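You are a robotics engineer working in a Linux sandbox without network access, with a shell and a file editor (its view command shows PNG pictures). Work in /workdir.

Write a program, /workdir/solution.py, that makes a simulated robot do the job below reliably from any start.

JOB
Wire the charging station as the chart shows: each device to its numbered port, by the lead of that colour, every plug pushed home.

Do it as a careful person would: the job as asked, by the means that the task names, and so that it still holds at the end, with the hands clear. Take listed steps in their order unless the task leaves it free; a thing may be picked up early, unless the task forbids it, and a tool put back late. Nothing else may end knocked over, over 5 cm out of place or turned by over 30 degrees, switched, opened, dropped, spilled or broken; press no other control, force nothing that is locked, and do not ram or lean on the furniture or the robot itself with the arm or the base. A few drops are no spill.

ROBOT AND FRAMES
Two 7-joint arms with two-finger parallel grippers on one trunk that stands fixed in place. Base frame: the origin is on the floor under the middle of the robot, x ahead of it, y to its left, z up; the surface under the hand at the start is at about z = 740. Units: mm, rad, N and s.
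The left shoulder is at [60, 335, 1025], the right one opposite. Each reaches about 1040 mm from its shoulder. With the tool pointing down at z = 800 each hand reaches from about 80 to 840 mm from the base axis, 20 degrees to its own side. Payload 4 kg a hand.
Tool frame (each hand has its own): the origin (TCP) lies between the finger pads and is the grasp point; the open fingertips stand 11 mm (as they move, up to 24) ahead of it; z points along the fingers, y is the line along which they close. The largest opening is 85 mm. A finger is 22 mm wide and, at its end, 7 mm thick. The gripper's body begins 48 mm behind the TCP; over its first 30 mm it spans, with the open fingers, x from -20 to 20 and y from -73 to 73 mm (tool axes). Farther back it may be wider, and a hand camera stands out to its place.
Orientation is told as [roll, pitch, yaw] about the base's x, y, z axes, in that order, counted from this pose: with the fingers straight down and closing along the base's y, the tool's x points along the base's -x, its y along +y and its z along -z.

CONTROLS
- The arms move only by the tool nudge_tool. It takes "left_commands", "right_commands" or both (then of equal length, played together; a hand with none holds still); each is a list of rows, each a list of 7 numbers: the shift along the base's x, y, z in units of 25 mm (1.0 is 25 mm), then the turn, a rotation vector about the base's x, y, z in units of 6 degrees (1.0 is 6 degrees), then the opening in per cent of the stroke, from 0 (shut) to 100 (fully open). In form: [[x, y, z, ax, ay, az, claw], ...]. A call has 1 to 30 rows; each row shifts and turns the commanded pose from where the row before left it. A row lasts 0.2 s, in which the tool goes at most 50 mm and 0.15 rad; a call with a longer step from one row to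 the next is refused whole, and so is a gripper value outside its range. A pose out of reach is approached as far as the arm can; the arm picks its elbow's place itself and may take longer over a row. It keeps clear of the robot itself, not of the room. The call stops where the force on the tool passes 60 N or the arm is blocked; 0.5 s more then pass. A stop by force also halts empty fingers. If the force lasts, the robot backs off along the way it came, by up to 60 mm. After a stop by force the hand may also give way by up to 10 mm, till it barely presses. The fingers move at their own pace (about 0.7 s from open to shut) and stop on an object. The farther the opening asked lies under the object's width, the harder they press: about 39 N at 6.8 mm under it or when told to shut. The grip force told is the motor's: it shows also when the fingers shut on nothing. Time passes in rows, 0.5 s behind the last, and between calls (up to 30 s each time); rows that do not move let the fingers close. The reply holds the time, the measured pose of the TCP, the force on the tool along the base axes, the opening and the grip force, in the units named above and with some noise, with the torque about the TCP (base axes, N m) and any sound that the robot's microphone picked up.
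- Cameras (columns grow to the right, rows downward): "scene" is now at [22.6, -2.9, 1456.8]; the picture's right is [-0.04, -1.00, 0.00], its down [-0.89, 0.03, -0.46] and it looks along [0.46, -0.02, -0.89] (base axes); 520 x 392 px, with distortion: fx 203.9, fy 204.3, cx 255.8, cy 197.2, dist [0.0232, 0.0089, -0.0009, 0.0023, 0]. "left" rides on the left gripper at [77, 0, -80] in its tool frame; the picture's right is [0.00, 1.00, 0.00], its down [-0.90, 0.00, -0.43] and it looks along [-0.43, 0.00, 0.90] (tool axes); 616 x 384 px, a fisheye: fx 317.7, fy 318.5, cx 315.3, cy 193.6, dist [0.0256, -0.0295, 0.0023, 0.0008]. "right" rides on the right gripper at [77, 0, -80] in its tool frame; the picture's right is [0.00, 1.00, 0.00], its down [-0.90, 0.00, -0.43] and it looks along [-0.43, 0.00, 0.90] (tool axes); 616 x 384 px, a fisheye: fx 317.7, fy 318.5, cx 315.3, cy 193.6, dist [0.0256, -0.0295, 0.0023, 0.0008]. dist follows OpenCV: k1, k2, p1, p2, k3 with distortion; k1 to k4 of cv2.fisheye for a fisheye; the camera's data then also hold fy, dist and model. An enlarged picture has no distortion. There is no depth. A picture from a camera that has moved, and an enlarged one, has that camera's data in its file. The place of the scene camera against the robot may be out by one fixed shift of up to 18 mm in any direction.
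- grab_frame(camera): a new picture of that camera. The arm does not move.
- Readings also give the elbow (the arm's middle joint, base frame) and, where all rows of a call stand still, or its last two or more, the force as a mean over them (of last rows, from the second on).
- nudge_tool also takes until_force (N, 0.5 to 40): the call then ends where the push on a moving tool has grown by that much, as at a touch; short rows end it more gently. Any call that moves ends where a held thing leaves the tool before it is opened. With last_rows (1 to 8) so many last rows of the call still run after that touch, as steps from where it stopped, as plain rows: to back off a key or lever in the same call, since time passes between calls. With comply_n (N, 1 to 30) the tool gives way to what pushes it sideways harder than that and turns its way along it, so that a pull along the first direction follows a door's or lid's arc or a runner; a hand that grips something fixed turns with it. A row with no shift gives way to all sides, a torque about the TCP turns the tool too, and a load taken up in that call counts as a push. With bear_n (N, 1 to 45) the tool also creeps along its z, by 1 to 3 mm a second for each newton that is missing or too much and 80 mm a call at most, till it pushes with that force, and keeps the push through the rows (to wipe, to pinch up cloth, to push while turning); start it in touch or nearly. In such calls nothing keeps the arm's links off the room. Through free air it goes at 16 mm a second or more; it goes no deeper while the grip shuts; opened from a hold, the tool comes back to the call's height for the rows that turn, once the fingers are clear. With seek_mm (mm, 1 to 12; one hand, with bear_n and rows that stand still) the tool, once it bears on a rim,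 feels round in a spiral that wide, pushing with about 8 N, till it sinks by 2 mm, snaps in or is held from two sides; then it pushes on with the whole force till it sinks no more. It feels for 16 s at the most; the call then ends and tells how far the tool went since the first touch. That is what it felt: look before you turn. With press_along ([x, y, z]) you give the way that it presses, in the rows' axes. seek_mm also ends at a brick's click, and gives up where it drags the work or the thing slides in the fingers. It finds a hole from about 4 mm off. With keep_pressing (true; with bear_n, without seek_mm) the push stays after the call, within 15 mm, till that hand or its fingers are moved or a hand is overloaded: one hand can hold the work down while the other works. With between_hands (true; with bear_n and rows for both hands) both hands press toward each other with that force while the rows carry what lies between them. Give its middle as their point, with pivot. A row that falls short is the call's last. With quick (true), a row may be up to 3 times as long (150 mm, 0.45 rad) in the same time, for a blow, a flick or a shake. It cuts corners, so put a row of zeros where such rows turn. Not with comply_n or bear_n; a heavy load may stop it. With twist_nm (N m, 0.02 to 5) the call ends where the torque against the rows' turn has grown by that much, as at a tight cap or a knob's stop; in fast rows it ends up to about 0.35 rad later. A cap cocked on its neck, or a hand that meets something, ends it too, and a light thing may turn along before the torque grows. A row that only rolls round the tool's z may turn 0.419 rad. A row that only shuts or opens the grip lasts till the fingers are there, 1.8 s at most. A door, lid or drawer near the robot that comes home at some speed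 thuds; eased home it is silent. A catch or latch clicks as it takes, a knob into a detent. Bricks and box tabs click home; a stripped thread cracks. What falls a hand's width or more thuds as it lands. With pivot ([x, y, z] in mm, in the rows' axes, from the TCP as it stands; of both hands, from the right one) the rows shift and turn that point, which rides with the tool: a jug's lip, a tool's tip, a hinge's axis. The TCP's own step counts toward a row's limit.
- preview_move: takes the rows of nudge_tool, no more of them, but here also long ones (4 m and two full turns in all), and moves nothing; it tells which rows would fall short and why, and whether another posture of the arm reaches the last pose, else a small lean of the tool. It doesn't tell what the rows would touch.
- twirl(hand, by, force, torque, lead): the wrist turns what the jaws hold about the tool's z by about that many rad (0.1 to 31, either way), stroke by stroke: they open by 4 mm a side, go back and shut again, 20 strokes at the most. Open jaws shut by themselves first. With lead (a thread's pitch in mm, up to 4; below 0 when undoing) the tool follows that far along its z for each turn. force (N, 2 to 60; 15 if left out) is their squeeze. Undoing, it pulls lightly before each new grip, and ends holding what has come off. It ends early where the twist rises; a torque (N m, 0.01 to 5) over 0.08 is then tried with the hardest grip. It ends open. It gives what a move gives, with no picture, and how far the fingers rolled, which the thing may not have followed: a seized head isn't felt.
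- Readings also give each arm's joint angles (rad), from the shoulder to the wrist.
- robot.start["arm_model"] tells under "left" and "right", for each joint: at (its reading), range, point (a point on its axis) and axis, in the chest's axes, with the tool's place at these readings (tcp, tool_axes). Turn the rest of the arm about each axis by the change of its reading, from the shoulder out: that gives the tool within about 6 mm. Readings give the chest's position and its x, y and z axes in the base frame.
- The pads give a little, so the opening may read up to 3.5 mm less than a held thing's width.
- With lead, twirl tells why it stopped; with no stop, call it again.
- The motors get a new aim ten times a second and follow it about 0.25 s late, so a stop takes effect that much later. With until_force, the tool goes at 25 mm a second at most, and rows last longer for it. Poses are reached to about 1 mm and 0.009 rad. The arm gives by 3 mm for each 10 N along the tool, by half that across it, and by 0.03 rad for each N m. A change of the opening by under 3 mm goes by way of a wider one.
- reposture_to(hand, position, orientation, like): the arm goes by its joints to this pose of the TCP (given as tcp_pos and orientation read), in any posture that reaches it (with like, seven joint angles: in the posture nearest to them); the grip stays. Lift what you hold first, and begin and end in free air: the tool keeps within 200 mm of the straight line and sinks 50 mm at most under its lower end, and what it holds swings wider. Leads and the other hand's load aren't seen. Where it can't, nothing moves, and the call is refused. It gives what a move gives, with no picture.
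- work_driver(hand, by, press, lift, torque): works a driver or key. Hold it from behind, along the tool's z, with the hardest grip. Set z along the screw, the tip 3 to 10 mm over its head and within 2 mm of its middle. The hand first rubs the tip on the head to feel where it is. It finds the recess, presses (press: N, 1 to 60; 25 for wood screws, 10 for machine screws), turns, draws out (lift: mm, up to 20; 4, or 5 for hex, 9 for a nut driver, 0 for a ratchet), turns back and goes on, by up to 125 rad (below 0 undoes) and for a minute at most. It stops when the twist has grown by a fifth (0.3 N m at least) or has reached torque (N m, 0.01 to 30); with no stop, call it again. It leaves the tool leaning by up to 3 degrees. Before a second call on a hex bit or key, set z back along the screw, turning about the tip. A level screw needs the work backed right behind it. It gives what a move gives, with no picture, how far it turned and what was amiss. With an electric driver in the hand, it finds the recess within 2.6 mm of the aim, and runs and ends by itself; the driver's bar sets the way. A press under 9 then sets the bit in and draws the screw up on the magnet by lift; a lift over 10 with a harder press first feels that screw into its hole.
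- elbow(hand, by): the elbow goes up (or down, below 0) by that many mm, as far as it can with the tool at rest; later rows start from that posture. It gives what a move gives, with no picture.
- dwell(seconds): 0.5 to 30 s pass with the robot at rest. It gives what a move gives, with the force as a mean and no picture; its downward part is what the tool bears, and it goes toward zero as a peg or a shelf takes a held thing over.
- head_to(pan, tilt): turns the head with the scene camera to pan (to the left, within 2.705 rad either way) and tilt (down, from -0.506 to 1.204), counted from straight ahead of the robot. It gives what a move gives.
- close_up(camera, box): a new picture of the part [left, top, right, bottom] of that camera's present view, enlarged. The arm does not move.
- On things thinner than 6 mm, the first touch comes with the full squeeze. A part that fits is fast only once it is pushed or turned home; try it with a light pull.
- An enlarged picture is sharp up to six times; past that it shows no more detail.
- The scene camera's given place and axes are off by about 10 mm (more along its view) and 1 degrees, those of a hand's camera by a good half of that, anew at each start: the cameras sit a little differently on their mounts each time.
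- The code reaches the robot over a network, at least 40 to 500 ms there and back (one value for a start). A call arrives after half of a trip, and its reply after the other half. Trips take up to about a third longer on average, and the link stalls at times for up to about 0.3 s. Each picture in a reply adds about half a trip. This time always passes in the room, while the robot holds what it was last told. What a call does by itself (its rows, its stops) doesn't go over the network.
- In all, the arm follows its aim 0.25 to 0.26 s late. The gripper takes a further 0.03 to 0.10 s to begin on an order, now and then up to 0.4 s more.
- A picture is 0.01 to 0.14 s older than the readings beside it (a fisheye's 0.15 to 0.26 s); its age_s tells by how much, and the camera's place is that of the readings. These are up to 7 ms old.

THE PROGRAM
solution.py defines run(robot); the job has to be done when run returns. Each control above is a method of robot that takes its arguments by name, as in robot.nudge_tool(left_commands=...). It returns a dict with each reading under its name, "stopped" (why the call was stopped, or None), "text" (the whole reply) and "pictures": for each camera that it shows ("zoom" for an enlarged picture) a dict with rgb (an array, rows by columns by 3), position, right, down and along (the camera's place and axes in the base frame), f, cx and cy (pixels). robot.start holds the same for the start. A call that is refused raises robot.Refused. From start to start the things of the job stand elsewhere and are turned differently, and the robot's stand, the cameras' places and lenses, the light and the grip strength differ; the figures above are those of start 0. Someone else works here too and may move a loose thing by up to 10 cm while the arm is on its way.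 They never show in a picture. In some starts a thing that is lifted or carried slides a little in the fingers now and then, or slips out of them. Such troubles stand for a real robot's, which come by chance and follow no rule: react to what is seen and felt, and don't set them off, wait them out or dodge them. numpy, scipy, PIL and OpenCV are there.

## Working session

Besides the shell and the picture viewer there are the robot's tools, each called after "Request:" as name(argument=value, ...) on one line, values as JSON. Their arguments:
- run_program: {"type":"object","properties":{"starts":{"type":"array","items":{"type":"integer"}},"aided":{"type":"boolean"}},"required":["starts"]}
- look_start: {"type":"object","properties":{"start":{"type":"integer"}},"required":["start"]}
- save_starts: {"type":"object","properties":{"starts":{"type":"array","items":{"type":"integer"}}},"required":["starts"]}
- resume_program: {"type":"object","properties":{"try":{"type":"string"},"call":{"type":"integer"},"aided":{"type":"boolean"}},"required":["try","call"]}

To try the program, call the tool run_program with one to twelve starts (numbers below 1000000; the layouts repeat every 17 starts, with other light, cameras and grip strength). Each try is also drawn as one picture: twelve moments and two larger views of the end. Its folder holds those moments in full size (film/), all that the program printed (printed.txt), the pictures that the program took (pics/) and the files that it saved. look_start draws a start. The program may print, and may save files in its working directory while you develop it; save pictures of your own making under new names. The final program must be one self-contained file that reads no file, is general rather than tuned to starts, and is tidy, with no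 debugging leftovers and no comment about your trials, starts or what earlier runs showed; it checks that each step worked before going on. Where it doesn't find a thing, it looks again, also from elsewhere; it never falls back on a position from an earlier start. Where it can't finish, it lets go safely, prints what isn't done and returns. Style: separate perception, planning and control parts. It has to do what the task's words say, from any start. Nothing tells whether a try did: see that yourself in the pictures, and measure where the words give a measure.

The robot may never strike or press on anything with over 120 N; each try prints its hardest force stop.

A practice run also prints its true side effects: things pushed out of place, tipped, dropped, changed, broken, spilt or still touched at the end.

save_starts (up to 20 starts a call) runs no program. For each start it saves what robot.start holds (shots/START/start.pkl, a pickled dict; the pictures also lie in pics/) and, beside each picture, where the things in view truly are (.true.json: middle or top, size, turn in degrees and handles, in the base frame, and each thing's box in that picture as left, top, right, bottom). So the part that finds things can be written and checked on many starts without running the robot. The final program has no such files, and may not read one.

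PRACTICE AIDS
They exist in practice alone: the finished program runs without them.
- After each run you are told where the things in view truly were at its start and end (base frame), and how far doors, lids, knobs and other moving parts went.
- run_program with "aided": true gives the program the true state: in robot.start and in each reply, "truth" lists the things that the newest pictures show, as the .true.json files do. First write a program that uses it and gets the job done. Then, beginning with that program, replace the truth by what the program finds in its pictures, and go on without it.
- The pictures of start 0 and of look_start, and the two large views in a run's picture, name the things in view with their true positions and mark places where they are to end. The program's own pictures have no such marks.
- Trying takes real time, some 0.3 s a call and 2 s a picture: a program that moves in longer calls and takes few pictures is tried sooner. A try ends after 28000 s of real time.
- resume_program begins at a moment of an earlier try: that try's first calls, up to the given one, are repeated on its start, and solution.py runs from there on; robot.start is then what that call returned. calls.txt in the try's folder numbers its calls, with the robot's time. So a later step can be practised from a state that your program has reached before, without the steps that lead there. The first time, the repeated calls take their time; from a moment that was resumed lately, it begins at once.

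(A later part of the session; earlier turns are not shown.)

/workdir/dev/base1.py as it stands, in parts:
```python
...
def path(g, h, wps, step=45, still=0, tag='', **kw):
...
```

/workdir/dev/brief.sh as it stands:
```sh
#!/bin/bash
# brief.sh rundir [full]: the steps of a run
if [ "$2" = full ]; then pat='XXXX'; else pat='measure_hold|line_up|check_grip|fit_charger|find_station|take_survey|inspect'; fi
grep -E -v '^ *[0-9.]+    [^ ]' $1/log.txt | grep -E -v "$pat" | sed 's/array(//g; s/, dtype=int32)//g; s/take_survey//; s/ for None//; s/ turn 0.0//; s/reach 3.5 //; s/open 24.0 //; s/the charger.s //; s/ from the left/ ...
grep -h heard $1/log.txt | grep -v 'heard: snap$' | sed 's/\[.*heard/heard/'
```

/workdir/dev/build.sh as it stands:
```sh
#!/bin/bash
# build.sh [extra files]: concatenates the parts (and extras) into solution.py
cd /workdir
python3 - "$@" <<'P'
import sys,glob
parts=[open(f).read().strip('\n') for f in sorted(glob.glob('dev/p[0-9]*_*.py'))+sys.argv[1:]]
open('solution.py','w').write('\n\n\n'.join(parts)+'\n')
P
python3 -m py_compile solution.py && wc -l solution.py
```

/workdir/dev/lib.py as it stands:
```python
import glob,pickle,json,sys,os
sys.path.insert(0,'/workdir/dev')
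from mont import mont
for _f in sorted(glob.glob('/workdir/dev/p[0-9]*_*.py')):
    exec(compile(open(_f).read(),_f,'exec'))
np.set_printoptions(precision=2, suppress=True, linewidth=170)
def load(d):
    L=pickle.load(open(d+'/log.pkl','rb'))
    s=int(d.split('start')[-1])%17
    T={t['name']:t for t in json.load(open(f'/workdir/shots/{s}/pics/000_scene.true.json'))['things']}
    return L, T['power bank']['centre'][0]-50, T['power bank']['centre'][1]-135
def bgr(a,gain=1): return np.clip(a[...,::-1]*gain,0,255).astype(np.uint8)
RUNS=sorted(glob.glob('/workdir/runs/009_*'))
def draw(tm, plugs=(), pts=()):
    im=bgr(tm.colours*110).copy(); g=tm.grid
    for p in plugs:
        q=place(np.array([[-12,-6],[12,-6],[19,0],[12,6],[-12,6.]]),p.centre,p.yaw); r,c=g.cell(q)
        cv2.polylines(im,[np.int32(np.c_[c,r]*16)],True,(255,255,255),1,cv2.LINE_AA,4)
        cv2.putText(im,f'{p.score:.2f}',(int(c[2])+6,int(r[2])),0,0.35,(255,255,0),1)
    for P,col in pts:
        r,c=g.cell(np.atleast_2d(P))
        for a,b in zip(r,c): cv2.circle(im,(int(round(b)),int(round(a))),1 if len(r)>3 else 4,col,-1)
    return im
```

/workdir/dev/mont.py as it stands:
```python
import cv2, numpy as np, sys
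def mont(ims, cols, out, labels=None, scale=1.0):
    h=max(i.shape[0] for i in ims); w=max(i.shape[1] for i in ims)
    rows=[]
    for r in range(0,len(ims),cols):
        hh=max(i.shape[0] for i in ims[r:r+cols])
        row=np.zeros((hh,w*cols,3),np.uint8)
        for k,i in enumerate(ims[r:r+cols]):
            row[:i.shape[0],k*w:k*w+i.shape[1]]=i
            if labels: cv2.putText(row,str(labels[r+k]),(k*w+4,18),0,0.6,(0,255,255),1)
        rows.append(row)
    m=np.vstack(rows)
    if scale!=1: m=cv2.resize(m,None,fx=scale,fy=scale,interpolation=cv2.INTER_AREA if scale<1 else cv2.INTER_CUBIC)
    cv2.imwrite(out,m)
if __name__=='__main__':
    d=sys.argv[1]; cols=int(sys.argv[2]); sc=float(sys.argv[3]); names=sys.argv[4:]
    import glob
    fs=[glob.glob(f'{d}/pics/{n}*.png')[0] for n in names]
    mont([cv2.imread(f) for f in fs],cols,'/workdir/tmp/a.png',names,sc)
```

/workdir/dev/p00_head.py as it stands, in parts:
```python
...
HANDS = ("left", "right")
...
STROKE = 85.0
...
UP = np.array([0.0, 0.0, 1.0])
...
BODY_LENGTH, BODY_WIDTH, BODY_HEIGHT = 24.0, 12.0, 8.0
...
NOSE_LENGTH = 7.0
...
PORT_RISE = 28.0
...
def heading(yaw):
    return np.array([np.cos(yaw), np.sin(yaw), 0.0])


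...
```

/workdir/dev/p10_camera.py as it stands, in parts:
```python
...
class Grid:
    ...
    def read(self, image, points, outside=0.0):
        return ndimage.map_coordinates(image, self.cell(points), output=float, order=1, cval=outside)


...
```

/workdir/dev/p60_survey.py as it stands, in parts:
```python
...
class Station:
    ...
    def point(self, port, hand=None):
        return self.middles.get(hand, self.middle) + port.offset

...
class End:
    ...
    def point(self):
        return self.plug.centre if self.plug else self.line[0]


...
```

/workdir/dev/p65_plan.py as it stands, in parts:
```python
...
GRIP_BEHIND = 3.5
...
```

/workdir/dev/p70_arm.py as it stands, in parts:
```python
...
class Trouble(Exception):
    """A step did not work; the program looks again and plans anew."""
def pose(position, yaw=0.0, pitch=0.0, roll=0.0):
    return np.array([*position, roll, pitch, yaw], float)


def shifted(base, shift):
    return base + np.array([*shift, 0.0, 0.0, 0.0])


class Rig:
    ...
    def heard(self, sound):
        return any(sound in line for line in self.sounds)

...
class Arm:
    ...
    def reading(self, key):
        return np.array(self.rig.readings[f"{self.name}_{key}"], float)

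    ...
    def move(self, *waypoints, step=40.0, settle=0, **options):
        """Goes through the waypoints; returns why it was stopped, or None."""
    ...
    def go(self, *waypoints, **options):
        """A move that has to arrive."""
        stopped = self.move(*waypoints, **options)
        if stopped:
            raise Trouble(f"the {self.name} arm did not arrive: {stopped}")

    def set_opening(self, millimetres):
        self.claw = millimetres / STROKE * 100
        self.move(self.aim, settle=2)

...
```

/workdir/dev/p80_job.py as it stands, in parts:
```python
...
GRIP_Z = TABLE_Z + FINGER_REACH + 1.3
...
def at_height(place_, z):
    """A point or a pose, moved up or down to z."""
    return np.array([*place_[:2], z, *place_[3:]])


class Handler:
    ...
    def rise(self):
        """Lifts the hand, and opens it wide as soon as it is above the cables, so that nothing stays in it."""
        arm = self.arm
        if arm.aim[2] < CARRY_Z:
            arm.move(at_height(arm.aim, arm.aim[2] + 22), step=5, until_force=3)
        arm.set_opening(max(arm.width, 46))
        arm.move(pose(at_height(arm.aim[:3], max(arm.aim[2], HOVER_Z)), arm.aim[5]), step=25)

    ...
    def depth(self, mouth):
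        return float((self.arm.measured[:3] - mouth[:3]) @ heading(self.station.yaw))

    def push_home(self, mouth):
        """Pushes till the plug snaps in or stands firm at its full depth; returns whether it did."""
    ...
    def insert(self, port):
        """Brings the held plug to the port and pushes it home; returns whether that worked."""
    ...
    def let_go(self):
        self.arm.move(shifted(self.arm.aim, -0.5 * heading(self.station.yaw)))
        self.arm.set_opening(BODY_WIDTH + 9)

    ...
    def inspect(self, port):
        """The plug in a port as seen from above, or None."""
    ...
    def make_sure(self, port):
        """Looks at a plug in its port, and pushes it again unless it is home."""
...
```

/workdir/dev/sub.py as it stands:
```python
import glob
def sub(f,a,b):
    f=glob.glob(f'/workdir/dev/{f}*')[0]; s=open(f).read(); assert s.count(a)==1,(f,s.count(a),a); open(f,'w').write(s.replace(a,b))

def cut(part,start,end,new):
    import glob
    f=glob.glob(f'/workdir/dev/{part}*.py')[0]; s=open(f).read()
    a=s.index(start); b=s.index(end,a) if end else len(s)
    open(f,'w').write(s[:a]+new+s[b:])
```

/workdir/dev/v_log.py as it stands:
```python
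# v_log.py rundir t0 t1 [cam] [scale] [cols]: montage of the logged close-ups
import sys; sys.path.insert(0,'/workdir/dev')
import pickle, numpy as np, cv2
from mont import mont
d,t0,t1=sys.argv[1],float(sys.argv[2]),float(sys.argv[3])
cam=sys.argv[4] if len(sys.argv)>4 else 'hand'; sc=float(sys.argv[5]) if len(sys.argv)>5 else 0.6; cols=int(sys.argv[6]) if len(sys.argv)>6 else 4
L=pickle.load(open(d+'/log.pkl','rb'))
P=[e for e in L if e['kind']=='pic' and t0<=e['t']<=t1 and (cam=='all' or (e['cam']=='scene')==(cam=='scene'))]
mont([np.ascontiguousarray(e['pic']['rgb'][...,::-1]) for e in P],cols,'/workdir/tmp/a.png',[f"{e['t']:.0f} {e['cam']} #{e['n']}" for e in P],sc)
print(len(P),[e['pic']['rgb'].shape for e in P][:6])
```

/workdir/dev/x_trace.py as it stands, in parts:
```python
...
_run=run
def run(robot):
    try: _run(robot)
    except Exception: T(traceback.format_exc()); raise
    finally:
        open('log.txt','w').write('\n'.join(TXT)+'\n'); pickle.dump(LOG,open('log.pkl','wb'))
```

```bash
cd /workdir; python3 - <<'E'
s=open('dev/x_trace.py').read()
s=s.replace("""def run(robot):
""","""def run(robot):
    if robot.start['time_s']>0:
        pics={h:robot.grab_frame(camera=h)['pictures'][h] for h in HANDS}
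        robot.start.update(robot.dwell(seconds=0.5)); robot.start['pictures']=pics
""")
open('dev/x_trace.py','w').write(s)
E
dev/build.sh dev/x_trace.py
```

```text
1683 solution.py
```

Request:
resume_program(try="013_start14", call=193, aided=true)

```text
start 14: the program ran to its end; ended at 1027 s after 291 calls; force stops 0; side effects: none; picture: runs/015_start14/film.png
truly, at the start (base frame, mm): red lead middle [413.0, -76.0, 742.0]; red plug middle [514.0, -11.0, 744.0], turned -71.0 degrees; red plug middle [532.0, -64.0, 744.0], turned -71.0 degrees; blue lead middle [438.0, -239.0, 743.0]; blue plug middle [553.0, -273.0, 744.0], turned -119.0 degrees; blue plug middle [525.0, -322.0, 744.0], turned -119.0 degrees; yellow lead middle [380.0, 77.0, 742.0]; yellow plug middle [500.0, 83.0, 744.0], turned -101.0 degrees; yellow plug middle [489.0, 28.0, 744.0], turned -101.0 degrees; green lead middle [414.0, -260.0, 744.0]; green plug middle [503.0, -179.0, 745.0], turned -62.0 degrees; green plug middle [528.0, -228.0, 745.0], turned -60.0 degrees; pocket router middle [639.0, -345.0, 768.0], turned -90.0 degrees; travel speaker middle [633.0, -245.0, 775.0], turned -90.0 degrees; power bank middle [640.0, 25.0, 768.0], turned -90.0 degrees; scrap tray middle [385.0, -580.0, 755.0], turned -90.0 degrees
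truly, at the end (base frame, mm): red lead middle [479.0, -6.0, 753.0]; red plug middle [578.0, 124.0, 768.0], turned -89.0 degrees; red plug middle [578.0, -92.0, 768.0], turned -90.0 degrees; blue lead middle [495.0, -72.0, 761.0]; blue plug middle [578.0, -56.0, 768.0], turned -90.0 degrees; blue plug middle [578.0, 24.0, 768.0], turned -89.0 degrees; yellow lead middle [512.0, -270.0, 758.0]; yellow plug middle [578.0, -164.0, 768.0], turned -89.0 degrees; yellow plug middle [576.0, -244.0, 768.0], turned -90.0 degrees; green lead middle [498.0, -195.0, 755.0]; green plug middle [578.0, -344.0, 768.0], turned 89.0 degrees; green plug middle [578.0, -128.0, 768.0], turned 90.0 degrees; switch module middle [346.0, 557.0, 752.0], turned -92.0 degrees; switch module middle [346.0, 504.0, 752.0], turned -86.0 degrees; switch module middle [346.0, 610.0, 752.0], turned -85.0 degrees; scrap tray middle [385.0, -580.0, 755.0], turned -90.0 degrees
All eight plugs are home.
```

```bash
cd /workdir; dev/brief.sh runs/015_start14; python3 dev/v_sv.py runs/015_start14 0 2000 0.5 3
```

```text
 399.5 right blue [-96 -92] -> port 1
 437.6 depth 4.44
 452.9 left green [-220  101] reach 171.0 open 14.0 -> ([-248, 165], -0.87)
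 493.3 left green [-209  124] reach 119.0 open 14.0 -> ([-234, 189], -0.91)
 533.4 left green [-206  132] reach 67.0 open 14.0 -> ([-256, 181], -0.47)
 539.8 PRINT Trying again: there is no room for the fingers at the green lead.
 547.1 left green [-233  138] reach 95.0 open 14.0 -> ([-237, 208], -0.92)
 587.9 right green [-205  160] reach 35.0 open 14.0 -> ([-184, 64], -0.5)
 631.8 left green [-128  132] reach 35.0 open 14.0 -> ([-163, 145], -0.29)
 672.3 right green [-130  137] -> port 3
 722.0 right green [-98 -35] -> device 4
 772.1 left yellow [-194  255] reach 60.0 open 14.0 -> ([-174, 124], -0.5)
 817.2 right yellow [-126  272] -> port 4
 873.1 right yellow [-99  89] open 18.0 -> device 3
 879.6 PRINT Trying again: there is no room for the fingers at the yellow lead.
 887.5 right yellow [-99  90] open 18.0 -> device 3
 893.9 PRINT Trying again: there is no room for the fingers at the yellow lead.
 901.9 right yellow [-115   63] reach 35.0 open 14.0 -> ([-216, 0], 0.5)
 942.3 right yellow [-212   23] -> device 3
1025.5 PRINT All eight plugs are home.
```

View /workdir/tmp/a.png

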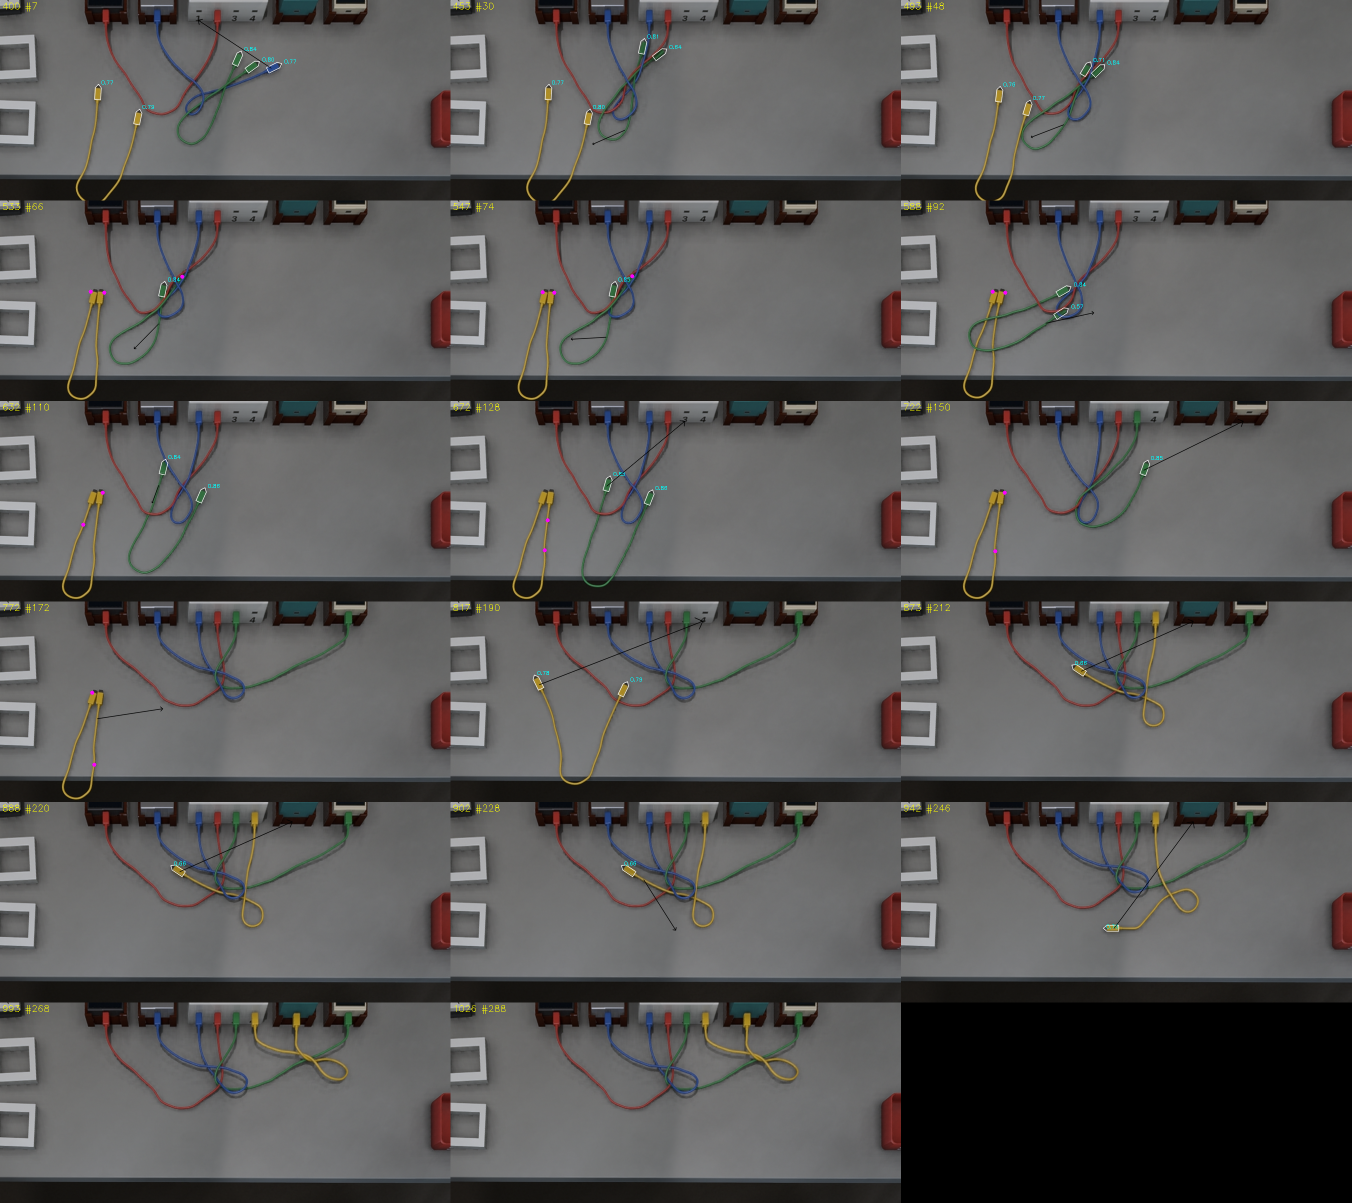

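```bash
cd /workdir; awk '$1>=965' runs/015_start14/log.txt | cut -c1-190 | grep -v -e '\] w 21' | head -50; awk '$1>=425 && $1<=446' runs/015_start14/log.txt | cut -c1-190; ls runs/015_start14; 
```

```text
 972.8    #255 r [545.4, -243.9, 788.8] [0.005, 0.001, 0.002] F [0.6, 0.1, -0.3] w 12.3 5.0 
 974.7    #256 r [557.4, -244.0, 789.2] [0.005, 0.0, 0.002] F [-0.1, -0.4, -0.7] w 12.3  
 974.7 measure_hold [ 4.17 -0.52 20.9  -0.  ]
 974.7 line_up [ 567.06 -244.11  788.9     0.     -0.     -0.  ] vs plan [-0.65 -0.04  0.01] slots [0.71]
 976.9    #258 r [563.5, -244.1, 789.0] [0.005, 0.0, 0.002] F [-0.2, -0.1, -1.1] w 12.3  
 978.2    #259 r [565.9, -244.4, 789.5] [0.005, 0.0, 0.002] F [0.7, -0.8, -1.2] w 12.3  
 982.1    #260 r [573.1, -244.4, 788.9] [-0.001, 0.002, 0.0] F [2.2, -0.1, -0.5] w 12.3 14.0 stopped in row 15 (right hand): FORCE heard: snap
 983.1    #261 r [573.1, -244.4, 788.9] [0.0, 0.002, 0.0] F [2.0, -1.0, -0.3] w 12.3  
 988.3    #264 r [571.6, -244.2, 810.3] [-0.001, 0.002, 0.0] F [0.3, -0.8, -0.3] w 46.5  
 989.7    #265 r [569.9, -244.1, 859.9] [0.0, 0.002, 0.0] F [-0.3, -0.2, 0.7] w 46.5  
 992.9    #266 r [317.8, -538.6, 989.8] [0.004, -0.006, -0.599] F [0.3, 0.2, 0.1] w 46.5  
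 992.9 take_survey #268 RBBRGYYG 
 998.6 inspect device 1 from the left [-11.69  -0.2 ] 0.96
1001.2 inspect device 2 from the left [-10.96  -0.26] 0.93
1009.3 inspect device 4 from the left [-11.79   0.99] 1.0
1011.9 inspect device 3 from the left [-13.6    0.63] 1.0
1014.4 inspect the charger's port 4 [-12.21   0.21] 0.95
1016.6 inspect the charger's port 3 [-12.2    0.34] 0.99
1018.8 inspect the charger's port 2 [-12.27   0.16] 0.95
1020.9 inspect the charger's port 1 [-12.54   0.41] 0.94
1025.5 take_survey #288 RBBRGYYG 
1025.5 PRINT All eight plugs are home.
 428.3    #16 r [543.4, -55.6, 789.0] [0.002, 0.005, -0.002] F [-1.1, 0.7, -0.1] w 12.7 5.0 
 430.1    #17 r [556.6, -56.2, 788.8] [0.002, 0.005, -0.002] F [0.1, -0.8, -0.6] w 12.7  
 430.1 measure_hold [ 5.22  0.63 20.9  -0.  ]
 430.1 line_up [565.96 -55.98 788.9    0.    -0.    -0.  ] vs plan [-1.82 -0.67  0.01] slots [0.64]
 432.3    #19 r [561.2, -56.7, 788.8] [0.002, 0.005, -0.002] F [-0.8, 0.5, -0.3] w 12.7  
 433.6    #20 r [563.0, -54.7, 789.2] [0.002, 0.005, -0.002] F [-1.1, 0.4, -0.1] w 12.7  
 437.6    #21 r [570.4, -55.4, 788.8] [-0.002, 0.009, 0.002] F [-1.2, -0.5, 1.8] w 12.7 14.0 stopped in row 16 (right hand): FORCE
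 437.6 depth 4.44
 441.4    #22 r [573.3, -55.7, 789.0] [0.0, 0.014, 0.005] F [-1.2, -0.6, 0.7] w 12.7 20.0 stopped in row 15 (right hand): FORCE heard: snap
 442.5    #23 r [573.1, -55.6, 788.8] [-0.004, 0.007, 0.002] F [-1.6, -1.9, 0.7] w 12.7  
 444.1    #24 r [573.4, -54.9, 788.3] [0.001, 0.005, 0.002] F [-0.3, 0.0, 0.2] w 21.7  
 446.0    #25 r [573.3, -55.4, 810.3] [0.003, 0.005, 0.002] F [-0.1, 0.2, 0.5] w 21.7 3 
calls.txt
film
film.png
log.pkl
log.txt
pics
printed.txt
solution.py
```

```bash
cd /workdir; awk '$1>=983 && $1<=989' runs/015_start14/log.txt | cut -c1-190; python3 dev/v_log.py runs/015_start14 997 1021 hand 0.55 4
```

```text
 983.1    #261 r [573.1, -244.4, 788.9] [0.0, 0.002, 0.0] F [2.0, -1.0, -0.3] w 12.3  
 984.8    #262 r [571.8, -243.8, 788.7] [0.0, 0.002, 0.0] F [0.5, -0.5, -0.2] w 21.7  
 986.7    #263 r [571.5, -243.9, 810.1] [-0.001, 0.002, 0.0] F [0.9, 1.1, 0.2] w 21.7 3 
 988.3    #264 r [571.6, -244.2, 810.3] [-0.001, 0.002, 0.0] F [0.3, -0.8, -0.3] w 46.5  
8 [(616, 616, 3), (616, 616, 3), (616, 616, 3), (616, 616, 3), (616, 616, 3), (616, 616, 3)]
```

View /workdir/tmp/a.png

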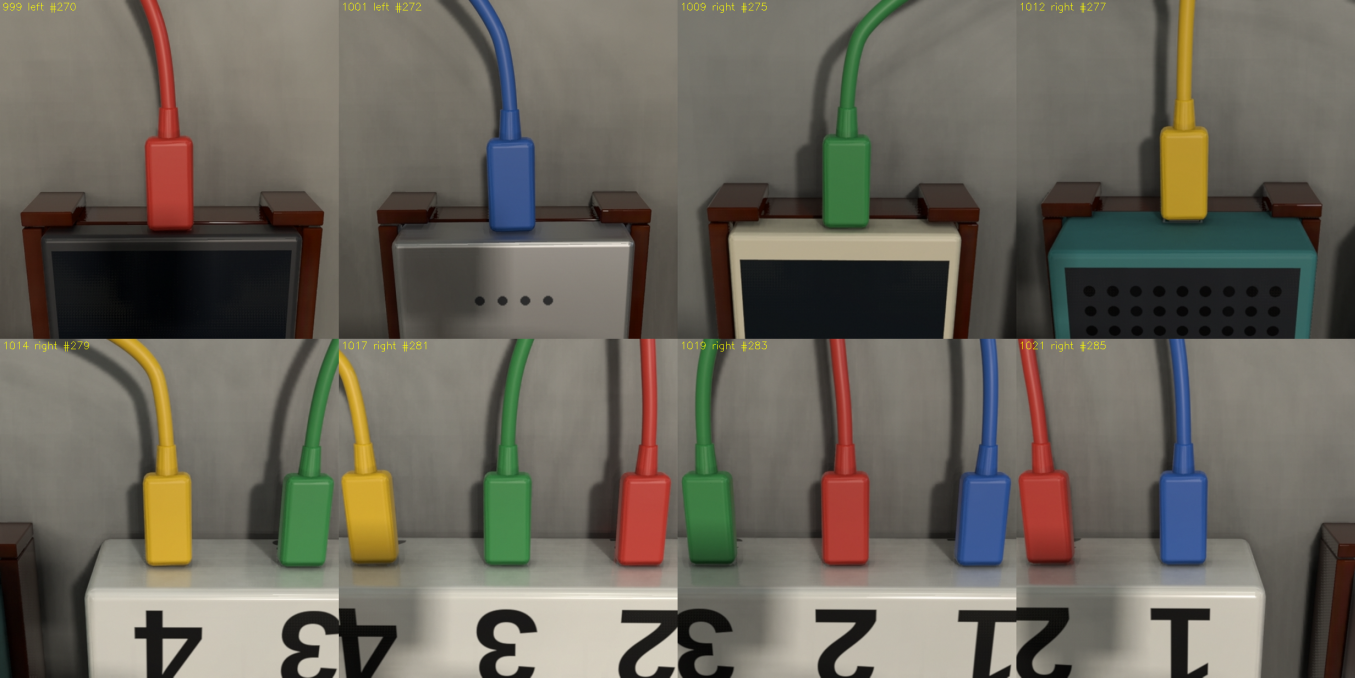

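```bash
cd /workdir; cat > tmp/ed.py <<'E'
import sys; sys.path.insert(0,'/workdir/dev')
from sub import sub,cut
cut('p80','    def push_home','    def insert','''    def push_home(self, mouth):
        """Pushes till the plug snaps in or stands firm at its full depth; returns whether it did."""
        self.rig.sounds.clear()
        for force in (14.0, 20.0):
            way = (14 + 0.7 * force) * heading(self.station.yaw)
            self.arm.move(shifted(self.arm.aim, way), step=1.0, until_force=force)
            if self.rig.heard("snap"):
                return self.bear_on()
            if self.depth(mouth) < 3.0:
                return False
        return self.depth(mouth) > NOSE_LENGTH - 1.0 and self.bear_on()

    def bear_on(self):
        """Holds the plug against the bottom of its port, ready for the fingers to open; returns whether it is there."""
        forward = heading(self.station.yaw)
        for _ in range(7):
            self.arm.move(shifted(self.arm.aim, 0.8 * forward), settle=3)
            if self.arm.reading("ft_force") @ forward < -SEATING_FORCE:
                return True
        return False

''')
cut('p80','    def let_go','    # Whole moves','')
sub('p80','''            self.let_go()
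            move.port.home = True''','''            self.arm.set_opening(PORT_OPENING)
            move.port.home = True''')
cut('p80','    def make_sure','# ----------------------------------------------------------------------------\n# The job','''    def make_sure(self, port):
        """Looks at a plug in its port and presses it home once more."""
        arm, yaw = self.arm, self.station.yaw
        arm.claw = PORT_OPENING / STROKE * 100
        plug = self.inspect(port)
        if plug is None:
            port.home = False
            raise Trouble(f"no {port.colour} plug shows in {port.name}")
        gap = (self.station.point(port, arm.name) - plug.centre) @ heading(yaw) - BODY_LENGTH / 2
        port.home = port.home and gap < 1.5
        grip = pose(at_height(plug.centre - GRIP_BEHIND * heading(yaw), GRIP_Z + PORT_RISE - BODY_HEIGHT / 2), yaw)
        arm.go(shifted(grip, 60 * UP), shifted(grip, 25 * UP), step=25)
        arm.go(grip, step=4, settle=1, until_force=3)
        arm.set_opening(0)
        if abs(arm.width - BODY_WIDTH) < 2.5:
            mouth = shifted(grip, (gap - NOSE_LENGTH - 1.0) * heading(yaw))
            port.home = self.bear_on() if port.home else self.push_home(mouth)
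        arm.set_opening(max(PORT_OPENING, arm.width + 6))
        self.rise()


''')
sub('p80','TIPPING_ROLL = 0.8\n','SEATING_FORCE = 7.0\nPORT_OPENING = 21.0\nTIPPING_ROLL = 0.8\n')
E
python3 tmp/ed.py; dev/build.sh dev/x_trace.py; ls runs/015_start14/pics | head -5
```

```text
1689 solution.py
230_zoom.json
230_zoom.png
231_left.json
231_left.png
232_right.json
```

Request:
run_program(starts=[2,14,7,5], aided=true)

```text
start 2: the program ran to its end; ended at 2286 s after 1165 calls; force stops 0; side effects: none; picture: runs/016_start2/film.png
truly, at the start (base frame, mm): red lead middle [431.0, 156.0, 742.0]; red plug middle [548.0, 184.0, 744.0], turned -90.0 degrees; red plug middle [547.0, 128.0, 744.0], turned -90.0 degrees; blue lead middle [371.0, -118.0, 742.0]; blue plug middle [489.0, -95.0, 744.0], turned -92.0 degrees; blue plug middle [487.0, -151.0, 744.0], turned -92.0 degrees; yellow lead middle [451.0, 256.0, 742.0]; yellow plug middle [564.0, 295.0, 744.0], turned -84.0 degrees; yellow plug middle [570.0, 240.0, 744.0], turned -84.0 degrees; green lead middle [467.0, -16.0, 742.0]; green plug middle [575.0, 37.0, 744.0], turned -77.0 degrees; green plug middle [587.0, -17.0, 744.0], turned -77.0 degrees; travel speaker middle [683.0, -95.0, 775.0], turned -90.0 degrees; pocket router middle [689.0, -195.0, 768.0], turned -90.0 degrees; power bank middle [690.0, 175.0, 768.0], turned -90.0 degrees; scrap tray middle [435.0, -430.0, 755.0], turned -90.0 degrees
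truly, at the end (base frame, mm): red lead middle [523.0, 164.0, 754.0]; red plug middle [628.0, 274.0, 768.0], turned -89.0 degrees; red plug middle [628.0, 58.0, 768.0], turned -91.0 degrees; blue lead middle [511.0, 135.0, 750.0]; blue plug middle [502.0, 26.0, 745.0], turned -161.0 degrees; blue plug middle [628.0, 95.0, 768.0], turned -92.0 degrees; yellow lead middle [448.0, 291.0, 743.0]; yellow plug middle [555.0, 317.0, 744.0], turned -87.0 degrees; yellow plug middle [550.0, 351.0, 745.0], turned -59.0 degrees; green lead middle [523.0, -86.0, 754.0]; green plug middle [627.0, 22.0, 768.0], turned -89.0 degrees; green plug middle [628.0, -194.0, 768.0], turned -90.0 degrees; switch module middle [396.0, 601.0, 752.0], turned -93.0 degrees; switch module middle [396.0, 654.0, 752.0], turned -86.0 degrees; earpiece speaker middle [450.0, -560.0, 749.0], turned -90.0 degrees; cover frame middle [430.0, 460.0, 747.0], turned -92.0 degrees
Not done: the blue plug is not home in device 2 from the left; the yellow plug is not home in the charger's port 4; the yellow plug is not home in device 3 from the left.

start 14: the program ran to its end; ended at 1696 s after 838 calls; force stops 0; side effects: none; picture: runs/016_start14/film.png
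truly, at the start (base frame, mm): red lead middle [413.0, -76.0, 742.0]; red plug middle [514.0, -11.0, 744.0], turned -71.0 degrees; red plug middle [532.0, -64.0, 744.0], turned -71.0 degrees; blue lead middle [438.0, -239.0, 743.0]; blue plug middle [553.0, -273.0, 744.0], turned -119.0 degrees; blue plug middle [525.0, -322.0, 744.0], turned -119.0 degrees; yellow lead middle [380.0, 77.0, 742.0]; yellow plug middle [500.0, 83.0, 744.0], turned -101.0 degrees; yellow plug middle [489.0, 28.0, 744.0], turned -101.0 degrees; green lead middle [414.0, -260.0, 744.0]; green plug middle [503.0, -179.0, 745.0], turned -62.0 degrees; green plug middle [528.0, -228.0, 745.0], turned -60.0 degrees; pocket router middle [639.0, -345.0, 768.0], turned -90.0 degrees; travel speaker middle [633.0, -245.0, 775.0], turned -90.0 degrees; power bank middle [640.0, 25.0, 768.0], turned -90.0 degrees; scrap tray middle [385.0, -580.0, 755.0], turned -90.0 degrees
truly, at the end (base frame, mm): red lead middle [473.0, 15.0, 753.0]; red plug middle [578.0, 125.0, 768.0], turned -90.0 degrees; red plug middle [578.0, -92.0, 768.0], turned -90.0 degrees; blue lead middle [522.0, -87.0, 769.0]; blue plug middle [578.0, -56.0, 769.0], turned -90.0 degrees; blue plug middle [577.0, 22.0, 768.0], turned -82.0 degrees; yellow lead middle [500.0, -198.0, 766.0]; yellow plug middle [578.0, -164.0, 768.0], turned -90.0 degrees; yellow plug middle [578.0, -244.0, 768.0], turned 89.0 degrees; green lead middle [504.0, -206.0, 771.0]; green plug middle [578.0, -128.0, 768.0], turned -90.0 degrees; green plug middle [578.0, -344.0, 768.0], turned -92.0 degrees; switch module middle [346.0, 557.0, 752.0], turned -92.0 degrees; switch module middle [346.0, 504.0, 752.0], turned -86.0 degrees; switch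 module middle [346.0, 610.0, 752.0], turned -85.0 degrees; scrap tray middle [385.0, -580.0, 755.0], turned -90.0 degrees
All eight plugs are home.

start 7: the program ran to its end; ended at 2021 s after 1171 calls; force stops 0; side effects: none; picture: runs/016_start7/film.png
truly, at the start (base frame, mm): red lead middle [310.0, 57.0, 742.0]; red plug middle [427.0, 86.0, 744.0], turned -89.0 degrees; red plug middle [428.0, 30.0, 744.0], turned -89.0 degrees; blue lead middle [258.0, -240.0, 742.0]; blue plug middle [347.0, -160.0, 744.0], turned -62.0 degrees; blue plug middle [374.0, -209.0, 744.0], turned -62.0 degrees; yellow lead middle [293.0, 259.0, 742.0]; yellow plug middle [411.0, 235.0, 744.0], turned -115.0 degrees; yellow plug middle [388.0, 185.0, 744.0], turned -115.0 degrees; green lead middle [311.0, -58.0, 742.0]; green plug middle [427.0, -86.0, 744.0], turned -117.0 degrees; green plug middle [402.0, -136.0, 744.0], turned -117.0 degrees; pocket router middle [539.0, -245.0, 768.0], turned -90.0 degrees; travel speaker middle [533.0, -145.0, 775.0], turned -90.0 degrees; power bank middle [540.0, 125.0, 768.0], turned -90.0 degrees; loan phone middle [562.0, 225.0, 768.0], turned -90.0 degrees
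truly, at the end (base frame, mm): red lead middle [373.0, 116.0, 752.0]; red plug middle [478.0, 224.0, 768.0], turned -90.0 degrees; red plug middle [478.0, 8.0, 767.0], turned -90.0 degrees; blue lead middle [378.0, 97.0, 761.0]; blue plug middle [478.0, 125.0, 768.0], turned -90.0 degrees; blue plug middle [478.0, 45.0, 768.0], turned -90.0 degrees; yellow lead middle [367.0, -51.0, 751.0]; yellow plug middle [326.0, -25.0, 746.0], turned 66.0 degrees; yellow plug middle [364.0, -149.0, 748.0], turned 31.0 degrees; green lead middle [374.0, -135.0, 752.0]; green plug middle [478.0, -28.0, 767.0], turned -89.0 degrees; green plug middle [478.0, -244.0, 768.0], turned -91.0 degrees; wide rocker middle [332.0, 518.0, 744.0], turned -93.0 degrees; wide rocker middle [332.0, 582.0, 744.0], turned -94.0 degrees; switch module middle [246.0, 551.0, 752.0], turned -93.0 degrees; scrap tray middle [285.0, -480.0, 755.0], turned -90.0 degrees
Not done: the yellow plug is not home in the charger's port 4; the yellow plug is not home in device 3 from the left.

start 5: the program ran to its end; ended at 2087 s after 1063 calls; force stops 0; side effects: none; picture: runs/016_start5/film.png
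truly, at the start (base frame, mm): red lead middle [346.0, -40.0, 742.0]; red plug middle [435.0, 40.0, 744.0], turned -62.0 degrees; red plug middle [462.0, -9.0, 744.0], turned -62.0 degrees; blue lead middle [331.0, -278.0, 743.0]; blue plug middle [451.0, -268.0, 744.0], turned -92.0 degrees; blue plug middle [441.0, -319.0, 744.0], turned -100.0 degrees; yellow lead middle [263.0, 97.0, 742.0]; yellow plug middle [380.0, 69.0, 744.0], turned -117.0 degrees; yellow plug middle [354.0, 19.0, 744.0], turned -117.0 degrees; green lead middle [336.0, -205.0, 743.0]; green plug middle [443.0, -144.0, 744.0], turned -74.0 degrees; green plug middle [453.0, -200.0, 744.0], turned -73.0 degrees; loan phone middle [612.0, 175.0, 768.0], turned -90.0 degrees; power bank middle [590.0, 75.0, 768.0], turned -90.0 degrees; travel speaker middle [583.0, -195.0, 775.0], turned -90.0 degrees; pocket router middle [589.0, -295.0, 768.0], turned -90.0 degrees
truly, at the end (base frame, mm): red lead middle [432.0, 74.0, 754.0]; red plug middle [528.0, 174.0, 768.0], turned -90.0 degrees; red plug middle [527.0, -38.0, 768.0], turned -104.0 degrees; blue lead middle [383.0, 11.0, 756.0]; blue plug middle [416.0, 82.0, 748.0], turned -40.0 degrees; blue plug middle [527.0, -7.0, 768.0], turned -87.0 degrees; yellow lead middle [423.0, -118.0, 752.0]; yellow plug middle [528.0, -114.0, 768.0], turned -90.0 degrees; yellow plug middle [526.0, -193.0, 767.0], turned -95.0 degrees; green lead middle [409.0, -17.0, 753.0]; green plug middle [526.0, -74.0, 768.0], turned -101.0 degrees; green plug middle [402.0, -115.0, 751.0], turned -116.0 degrees; switch module middle [296.0, 554.0, 752.0], turned -86.0 degrees; scrap tray middle [335.0, -530.0, 755.0], turned -90.0 degrees; switch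 module middle [296.0, 501.0, 752.0], turned -93.0 degrees; switch module middle [296.0, 607.0, 752.0], turned -92.0 degrees
Not done: the blue plug is not home in device 2 from the left; the green plug is not home in device 4 from the left.
```

```bash
cd /workdir; dev/brief.sh runs/016_start7 | head -50; awk '$1>=130 && $1<=200' runs/016_start7/log.txt | cut -c1-170 | head -60
```

```text
  59.9 left yellow [-80 246] -> ([-77, 271], -0.21) for red
  90.3 left yellow [-103  195] -> ([-149, 248], -0.38) for red
 121.2 left red [-64  40] -> port 2
 167.3 left red [-44 105] -> device 1
 235.0 right blue [-118 -199] -> ([-141, -247], 0.16) for green
 265.4 right blue [-144 -150] -> ([-181, -215], 0.2) for green
 296.5 right green [-64 -74] -> port 3
 342.4 right green [ -89 -125] -> device 4
 388.8 right blue [-157 -249] -> port 1
 426.1 depth 3.3
 446.3 right blue [-198  -86] reach 127.0 open 14.0 -> ([-177, -19], -1.58)
 480.5 right blue [-179  -67] reach 75.0 open 14.0 -> ([-172, 2], -1.66)
 517.5 left blue [-175  -65] open 18.0 -> device 2
 535.6 PRINT Trying again: the fingers did not close on the blue lead alone.
 546.6 left blue [-174  -65] open 18.0 -> device 2
 600.8 left yellow [-105  280] -> port 4
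 658.0 left yellow [-202   93] reach 163.0 open 14.0 -> ([-142, 57], 2.01)
 693.8 right yellow [-173  208] -> device 3
 712.6 PRINT Trying again: the fingers did not close on the yellow lead alone.
 725.8 right yellow [-174  208] -> device 3
 786.6 right yellow [ -60 -115] -> device 3
 825.0 right yellow [ -74 -120] -> device 3
 863.8 right yellow [ -52 -105] -> device 3
 903.6 right yellow [ -55 -105] -> device 3
 944.3 right yellow [-81 -86] reach 35.0 open 14.0 -> ([-113, -105], -0.42)
 949.3 PRINT Trying again: the yellow cable is not where it was seen.
 955.6 right yellow [-162  -34] reach 139.0 open 14.0 -> ([-158, 34], -1.03)
 970.2 PRINT Trying again: the right arm did not arrive: stopped in row 1 (right hand): the force on the tool changed by as much as was asked; the commanded pose now lies
 981.3 right yellow [-197  -26] reach 175.0 open 14.0 -> ([-147, -76], 1.45)
 986.3 PRINT Trying again: there is no room for the fingers at the yellow lead.
 992.6 right yellow [-96 -53] reach 63.0 open 14.0 -> ([-139, 2], -0.92) CROWDED
1030.3 right yellow [-191  -33] -> device 3
1035.4 PRINT Trying again: the yellow plug is not where it was seen.
1042.4 left yellow [-148    6] reach 63.0 open 14.0 -> ([-79, 16], -2.99)
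1048.9 PRINT Trying again: there is no room for the fingers at the yellow lead.
1056.8 right yellow [-124   -4] reach 91.0 open 14.0 -> ([-75, -55], 2.33)
1095.0 right yellow [-160  -52] reach 155.0 open 14.0 -> ([-174, 15], -0.77)
1109.3 PRINT Trying again: the right arm did not arrive: stopped in row 1 (right hand): the force on the tool changed by as much as was asked; the commanded pose now lies
1120.4 right yellow [-170  -49] reach 147.0 open 14.0 -> ([-160, -119], 0.81)
1135.5 PRINT Trying again: the right arm did not arrive: stopped in row 1 (right hand): the force on the tool changed by as much as was asked; the commanded pose now lies
1146.0 right yellow [-196  -60] reach 171.0 open 14.0 -> ([-153, -115], 1.64)
1150.9 PRINT Trying again: the yellow cable is not where it was seen.
1157.8 right yellow [-74 -57] reach 43.0 open 14.0 -> ([-108, -97], -0.13) CROWDED
1172.5 PRINT Trying again: the right arm did not arrive: stopped in row 1 (right hand): the force on the tool changed by as much as was asked; the commanded pose now lies
1184.2 right yellow [-84 -61] reach 39.0 open 14.0 -> ([-126, -88], -0.38)
1218.2 right yellow [-241 -102] -> port 4
1223.6 PRINT Trying again: the yellow plug is not where it was seen.
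1230.1 right yellow [-241 -102] -> port 4
1235.2 PRINT Trying again: the yellow plug is not where it was seen.
1241.9 right yellow [-213  -89] reach 35.0 open 14.0 -> ([-252, -103], 0.22) CROWDED
 130.2    #100 l [426.3, 31.3, 773.8] [-0.004, 0.0, 0.016] F [1.2, -0.3, 0.2] w 24.3 3 
 132.5    #101 l [426.9, 29.8, 764.0] [-0.004, 0.0, 0.016] F [0.9, 0.1, 0.1] w 24.3 3 stopped in row 8 (left hand): FORCE
 133.2    #102 l [424.0, 31.6, 765.4] [-0.004, 0.0, 0.016] F [-0.4, -0.1, 0.1] w 24.3  
 134.8    #103 l [424.2, 31.6, 765.8] [0.005, 0.0, 0.015] F [0.0, 0.0, 0.6] w 12.5  
 140.2    #104 l [442.2, 9.6, 788.8] [0.006, 0.002, 0.007] F [-0.2, -0.2, -0.9] w 12.5 5.0 
 141.8    #105 l [454.4, 8.0, 789.1] [0.006, 0.002, 0.007] F [0.8, -0.8, 0.0] w 12.5  
 141.8 measure_hold [ 3.1  -0.82 21.7  -0.02]
 141.8 line_up [467.33   8.78 789.7    0.    -0.     0.  ] vs plan [ 0.24  0.45 -0.  ] slots [0.93]
 143.3    #107 l [461.7, 9.5, 789.3] [0.006, 0.002, 0.007] F [-0.1, 0.0, 0.3] w 12.5  
 144.3    #108 l [463.4, 8.6, 790.2] [0.006, 0.002, 0.007] F [-0.4, 0.1, -0.1] w 12.5  
 148.9    #109 l [474.6, 7.9, 789.9] [0.005, 0.008, 0.0] F [-1.2, -0.6, 0.2] w 12.5 14.0 stopped in row 20 (left hand): FORCE heard: snap
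 150.3    #110 l [474.5, 8.0, 789.8] [0.002, 0.002, -0.002] F [-2.0, -1.6, 0.1] w 12.5  
 151.7    #111 l [474.5, 7.9, 789.8] [0.005, 0.004, 0.0] F [-4.9, 0.9, 1.2] w 12.5  
 153.1    #112 l [474.5, 7.9, 789.8] [0.005, 0.006, 0.0] F [-5.8, 0.3, 2.5] w 12.5  
 154.4    #113 l [474.5, 7.9, 789.8] [0.005, 0.006, 0.0] F [-5.7, 1.2, 1.0] w 12.5  
 155.8    #114 l [474.6, 7.9, 789.9] [0.005, 0.009, -0.003] F [-6.9, 0.0, 2.2] w 12.5  
 157.2    #115 l [474.6, 7.9, 789.9] [0.005, 0.009, -0.003] F [-8.7, -0.6, 2.6] w 12.5  
 159.0    #116 l [474.7, 7.9, 789.9] [0.005, 0.009, -0.003] F [0.0, 0.1, -0.2] w 21.2  
 160.6    #117 l [479.1, 8.2, 802.7] [0.005, 0.0, -0.002] F [-1.0, -0.1, 0.5] w 21.2 3 stopped in row 5 (left hand): FORCE
 162.3    #118 l [479.0, 8.3, 802.6] [0.005, 0.0, -0.002] F [-0.3, 0.4, -0.2] w 46.4  
 163.5    #119 l [479.1, 9.5, 859.3] [-0.005, 0.0, -0.002] F [-0.3, 0.5, 0.5] w 46.4  
 167.3    #120 l [318.6, 540.9, 990.6] [-0.004, 0.002, 0.598] F [0.6, -0.6, -0.8] w 46.4  
 167.3 take_survey #122 ...R.... r[-41 106]8 y[-144  245]-20 y[-102  278]-25 g[ -86 -126]-27 g[-61 -76]-26 b[-141 -149]27 b[-115 -198]27
 167.3 choose left red [-44 105] reach 3.5 open 24.0 -> device 1 from the left for None turn 0.0
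 172.2    #124 l [489.0, 103.6, 859.3] [0.0, -0.004, 0.154] F [0.5, -0.1, -0.5] w 24.0  
 172.2 check_grip [-1.17  0.05  0.  ] -0.01 open 24.0
 174.0    #126 l [442.2, 96.3, 802.1] [-0.007, -0.002, 0.136] F [-0.6, -0.6, -0.1] w 24.0  
 175.8    #127 l [444.3, 96.5, 774.2] [-0.007, -0.002, 0.136] F [-0.2, -0.2, -0.7] w 24.0 3 
 178.2    #128 l [445.0, 96.3, 764.1] [-0.007, -0.002, 0.136] F [-0.2, -0.1, 0.9] w 24.0 3 stopped in row 9 (left hand): FORCE
 178.9    #129 l [443.0, 96.1, 765.4] [0.0, -0.002, 0.136] F [-1.5, -0.8, 0.9] w 24.0  
 180.5    #130 l [442.9, 96.0, 765.4] [0.0, -0.002, 0.136] F [0.3, 0.3, -0.2] w 12.7  
 190.5    #131 l [442.9, 225.9, 789.2] [0.005, 0.0, 0.0] F [-0.3, 0.9, -0.4] w 12.7 5.0 
 192.1    #132 l [455.0, 225.7, 788.5] [0.005, 0.0, 0.0] F [0.2, 0.5, 0.0] w 12.7  
 192.1 measure_hold [ 3.52  0.27 21.2  -0.02]
 192.1 line_up [467.01 224.7  789.2    0.    -0.     0.  ] vs plan [ 0.   -0.88 -0.  ] slots [0.76]
 193.6    #134 l [461.3, 225.8, 788.2] [0.005, 0.0, 0.0] F [-0.1, 0.3, 0.3] w 12.7  
 194.6    #135 l [463.6, 224.6, 789.4] [0.004, 0.0, 0.0] F [0.0, 0.6, 0.8] w 12.7  
 198.6    #136 l [472.7, 224.2, 789.1] [0.011, 0.0, 0.002] F [2.0, 1.3, -0.7] w 12.7 14.0 stopped in row 17 (left hand): FORCE heard: snap
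 200.0    #137 l [472.8, 224.1, 789.2] [0.003, 0.002, 0.003] F [-0.1, 1.6, -2.3] w 12.7  
```

```bash
cd /workdir; python3 dev/v_sv.py runs/016_start7 230 960 0.5 3; awk '$1>=725 && $1<=826' runs/016_start7/log.txt | cut -c1-170 | grep -v take_survey| head -42
```

```text
 725.8    #413 r [320.4, -537.7, 991.7] [0.0, 0.0, -0.6] F [-0.2, 0.5, 0.2] w 46.4  
 725.8 choose right yellow [-174  208] reach 3.5 open 24.0 -> device 3 from the left for None turn 0.0
 731.6    #417 r [313.8, 249.0, 861.0] [-0.004, 0.0, 1.573] F [-0.6, 0.2, 0.4] w 23.7  
 731.6 check_grip [-2.39 -1.7   0.  ] 0.00 open 24.0
 733.4    #419 r [312.6, 199.1, 804.2] [-0.004, -0.002, 1.571] F [0.3, 0.5, 0.5] w 23.7  
 735.2    #420 r [313.5, 200.0, 776.7] [-0.004, 0.0, 1.573] F [0.7, -1.1, 0.0] w 23.7 3 
 737.9    #421 r [313.1, 199.3, 763.9] [-0.002, 0.0, 1.573] F [0.0, -0.6, 1.3] w 23.7 3 stopped in row 11 (right hand): FORCE
 738.7    #422 r [313.2, 197.2, 765.2] [-0.004, -0.002, 1.571] F [0.5, -0.8, -0.2] w 23.7  
 740.1    #423 r [313.2, 197.2, 765.3] [-0.004, -0.002, 1.573] F [0.6, 0.1, -0.1] w 14.1  
 758.9    #424 r [442.6, -145.7, 790.8] [0.001, 0.002, 0.002] F [-0.5, -0.1, -0.2] w 8.1 5.0 
 760.5    #425 r [454.8, -145.6, 790.4] [0.001, 0.002, 0.002] F [0.0, 0.1, -1.2] w 8.1  
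 760.5 measure_hold [ 7.14 -0.55 21.3  -0.43]
 760.5 line_up False
 767.5    #428 r [372.3, -143.1, 774.2] [-0.002, -0.002, -0.501] F [0.3, -0.5, -0.6] w 8.1 5.0 
 770.6    #430 r [379.5, -130.3, 786.3] [-0.794, -0.002, -0.503] F [-0.4, 0.3, -0.5] w 8.1  
 771.9    #431 r [379.1, -130.5, 775.3] [-0.794, -0.002, -0.501] F [0.7, -0.2, 0.4] w 8.1 3 
 774.6    #432 r [379.4, -130.5, 763.5] [-0.794, -0.002, -0.501] F [-0.4, 0.4, 0.8] w 8.1 3 stopped in row 10 (right hand): FORCE
 775.4    #433 r [379.7, -131.5, 767.6] [-0.794, -0.002, -0.501] F [-0.5, -0.6, 0.7] w 8.1  
 776.7    #434 r [379.6, -131.3, 767.4] [-0.801, -0.005, -0.501] F [0.5, -0.8, 0.0] w 17.7  
 778.3    #435 r [386.5, -117.7, 781.3] [-0.801, -0.005, -0.501] F [-0.7, -0.7, -0.9] w 17.7 5.0 
 779.9    #436 r [385.9, -117.9, 803.4] [-0.801, -0.005, -0.501] F [0.4, -0.4, -0.1] w 17.7 3 
 781.5    #437 r [386.0, -117.9, 803.4] [-0.801, -0.005, -0.501] F [0.5, -0.5, -0.9] w 45.6  
 783.5    #438 r [386.0, -117.2, 859.2] [-0.011, 0.0, -0.497] F [-0.1, 0.8, -0.3] w 45.6  
 786.6    #439 r [320.3, -541.4, 990.3] [0.0, 0.002, -0.602] F [0.3, -0.2, 0.0] w 45.6  
 786.6 choose right yellow [ -60 -115] reach 3.5 open 24.0 -> device 3 from the left for None turn 0.0
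 790.8    #443 r [465.1, -156.4, 863.1] [-0.009, 0.002, -0.667] F [0.1, 1.0, -0.1] w 23.5  
 790.8 check_grip [-3.39  0.38  0.  ] 0.00 open 24.0
 792.6    #445 r [425.3, -125.0, 802.8] [-0.011, 0.002, -0.667] F [-0.3, 0.0, 0.2] w 23.5  
 794.4    #446 r [425.6, -124.9, 773.2] [-0.009, 0.002, -0.667] F [-0.2, 0.2, 1.0] w 23.5 3 
 796.8    #447 r [425.8, -125.0, 764.0] [-0.009, 0.002, -0.667] F [0.1, -0.4, 0.2] w 23.5 3 stopped in row 9 (right hand): FORCE
 797.6    #448 r [424.6, -124.7, 764.9] [0.004, 0.0, -0.667] F [-0.4, -0.3, 0.1] w 23.5  
 799.2    #449 r [424.7, -124.5, 764.9] [0.004, 0.0, -0.667] F [-0.2, 0.0, 0.4] w 8.1  
 806.4    #451 r [372.3, -142.9, 772.6] [0.002, 0.0, -0.503] F [0.3, 0.1, -0.1] w 8.1 5.0 
 806.4    preview right hand would fall short: row 1, 2 (row 1: joint 4 at its end (1 is at the shoulder); short by 6.0 mm and 0
 808.7    #454 r [378.8, -129.7, 785.1] [-0.801, -0.002, -0.497] F [0.8, -0.4, -0.7] w 8.1  
 810.1    #455 r [379.1, -130.4, 773.4] [-0.801, -0.002, -0.497] F [0.0, 0.4, 0.2] w 8.1 3 
 812.4    #456 r [380.0, -130.6, 763.2] [-0.799, -0.002, -0.498] F [0.8, -0.8, 0.2] w 8.1 3 stopped in row 9 (right hand): FORCE
 813.2    #457 r [379.2, -130.5, 767.8] [-0.799, -0.002, -0.498] F [0.2, 0.1, 0.1] w 8.1  
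 814.6    #458 r [379.2, -130.5, 767.8] [-0.799, -0.002, -0.498] F [0.1, -0.2, 0.0] w 17.8  
 816.3    #459 r [385.8, -118.2, 781.7] [-0.799, -0.002, -0.498] F [0.0, 0.0, 0.1] w 17.8 5.0 
 817.9    #460 r [386.3, -118.3, 804.4] [-0.799, -0.002, -0.498] F [0.3, 0.1, 1.0] w 17.8 3 
 819.3    #461 r [386.4, -118.3, 804.1] [-0.799, -0.002, -0.498] F [-0.4, 0.1, 0.3] w 45.6  
```

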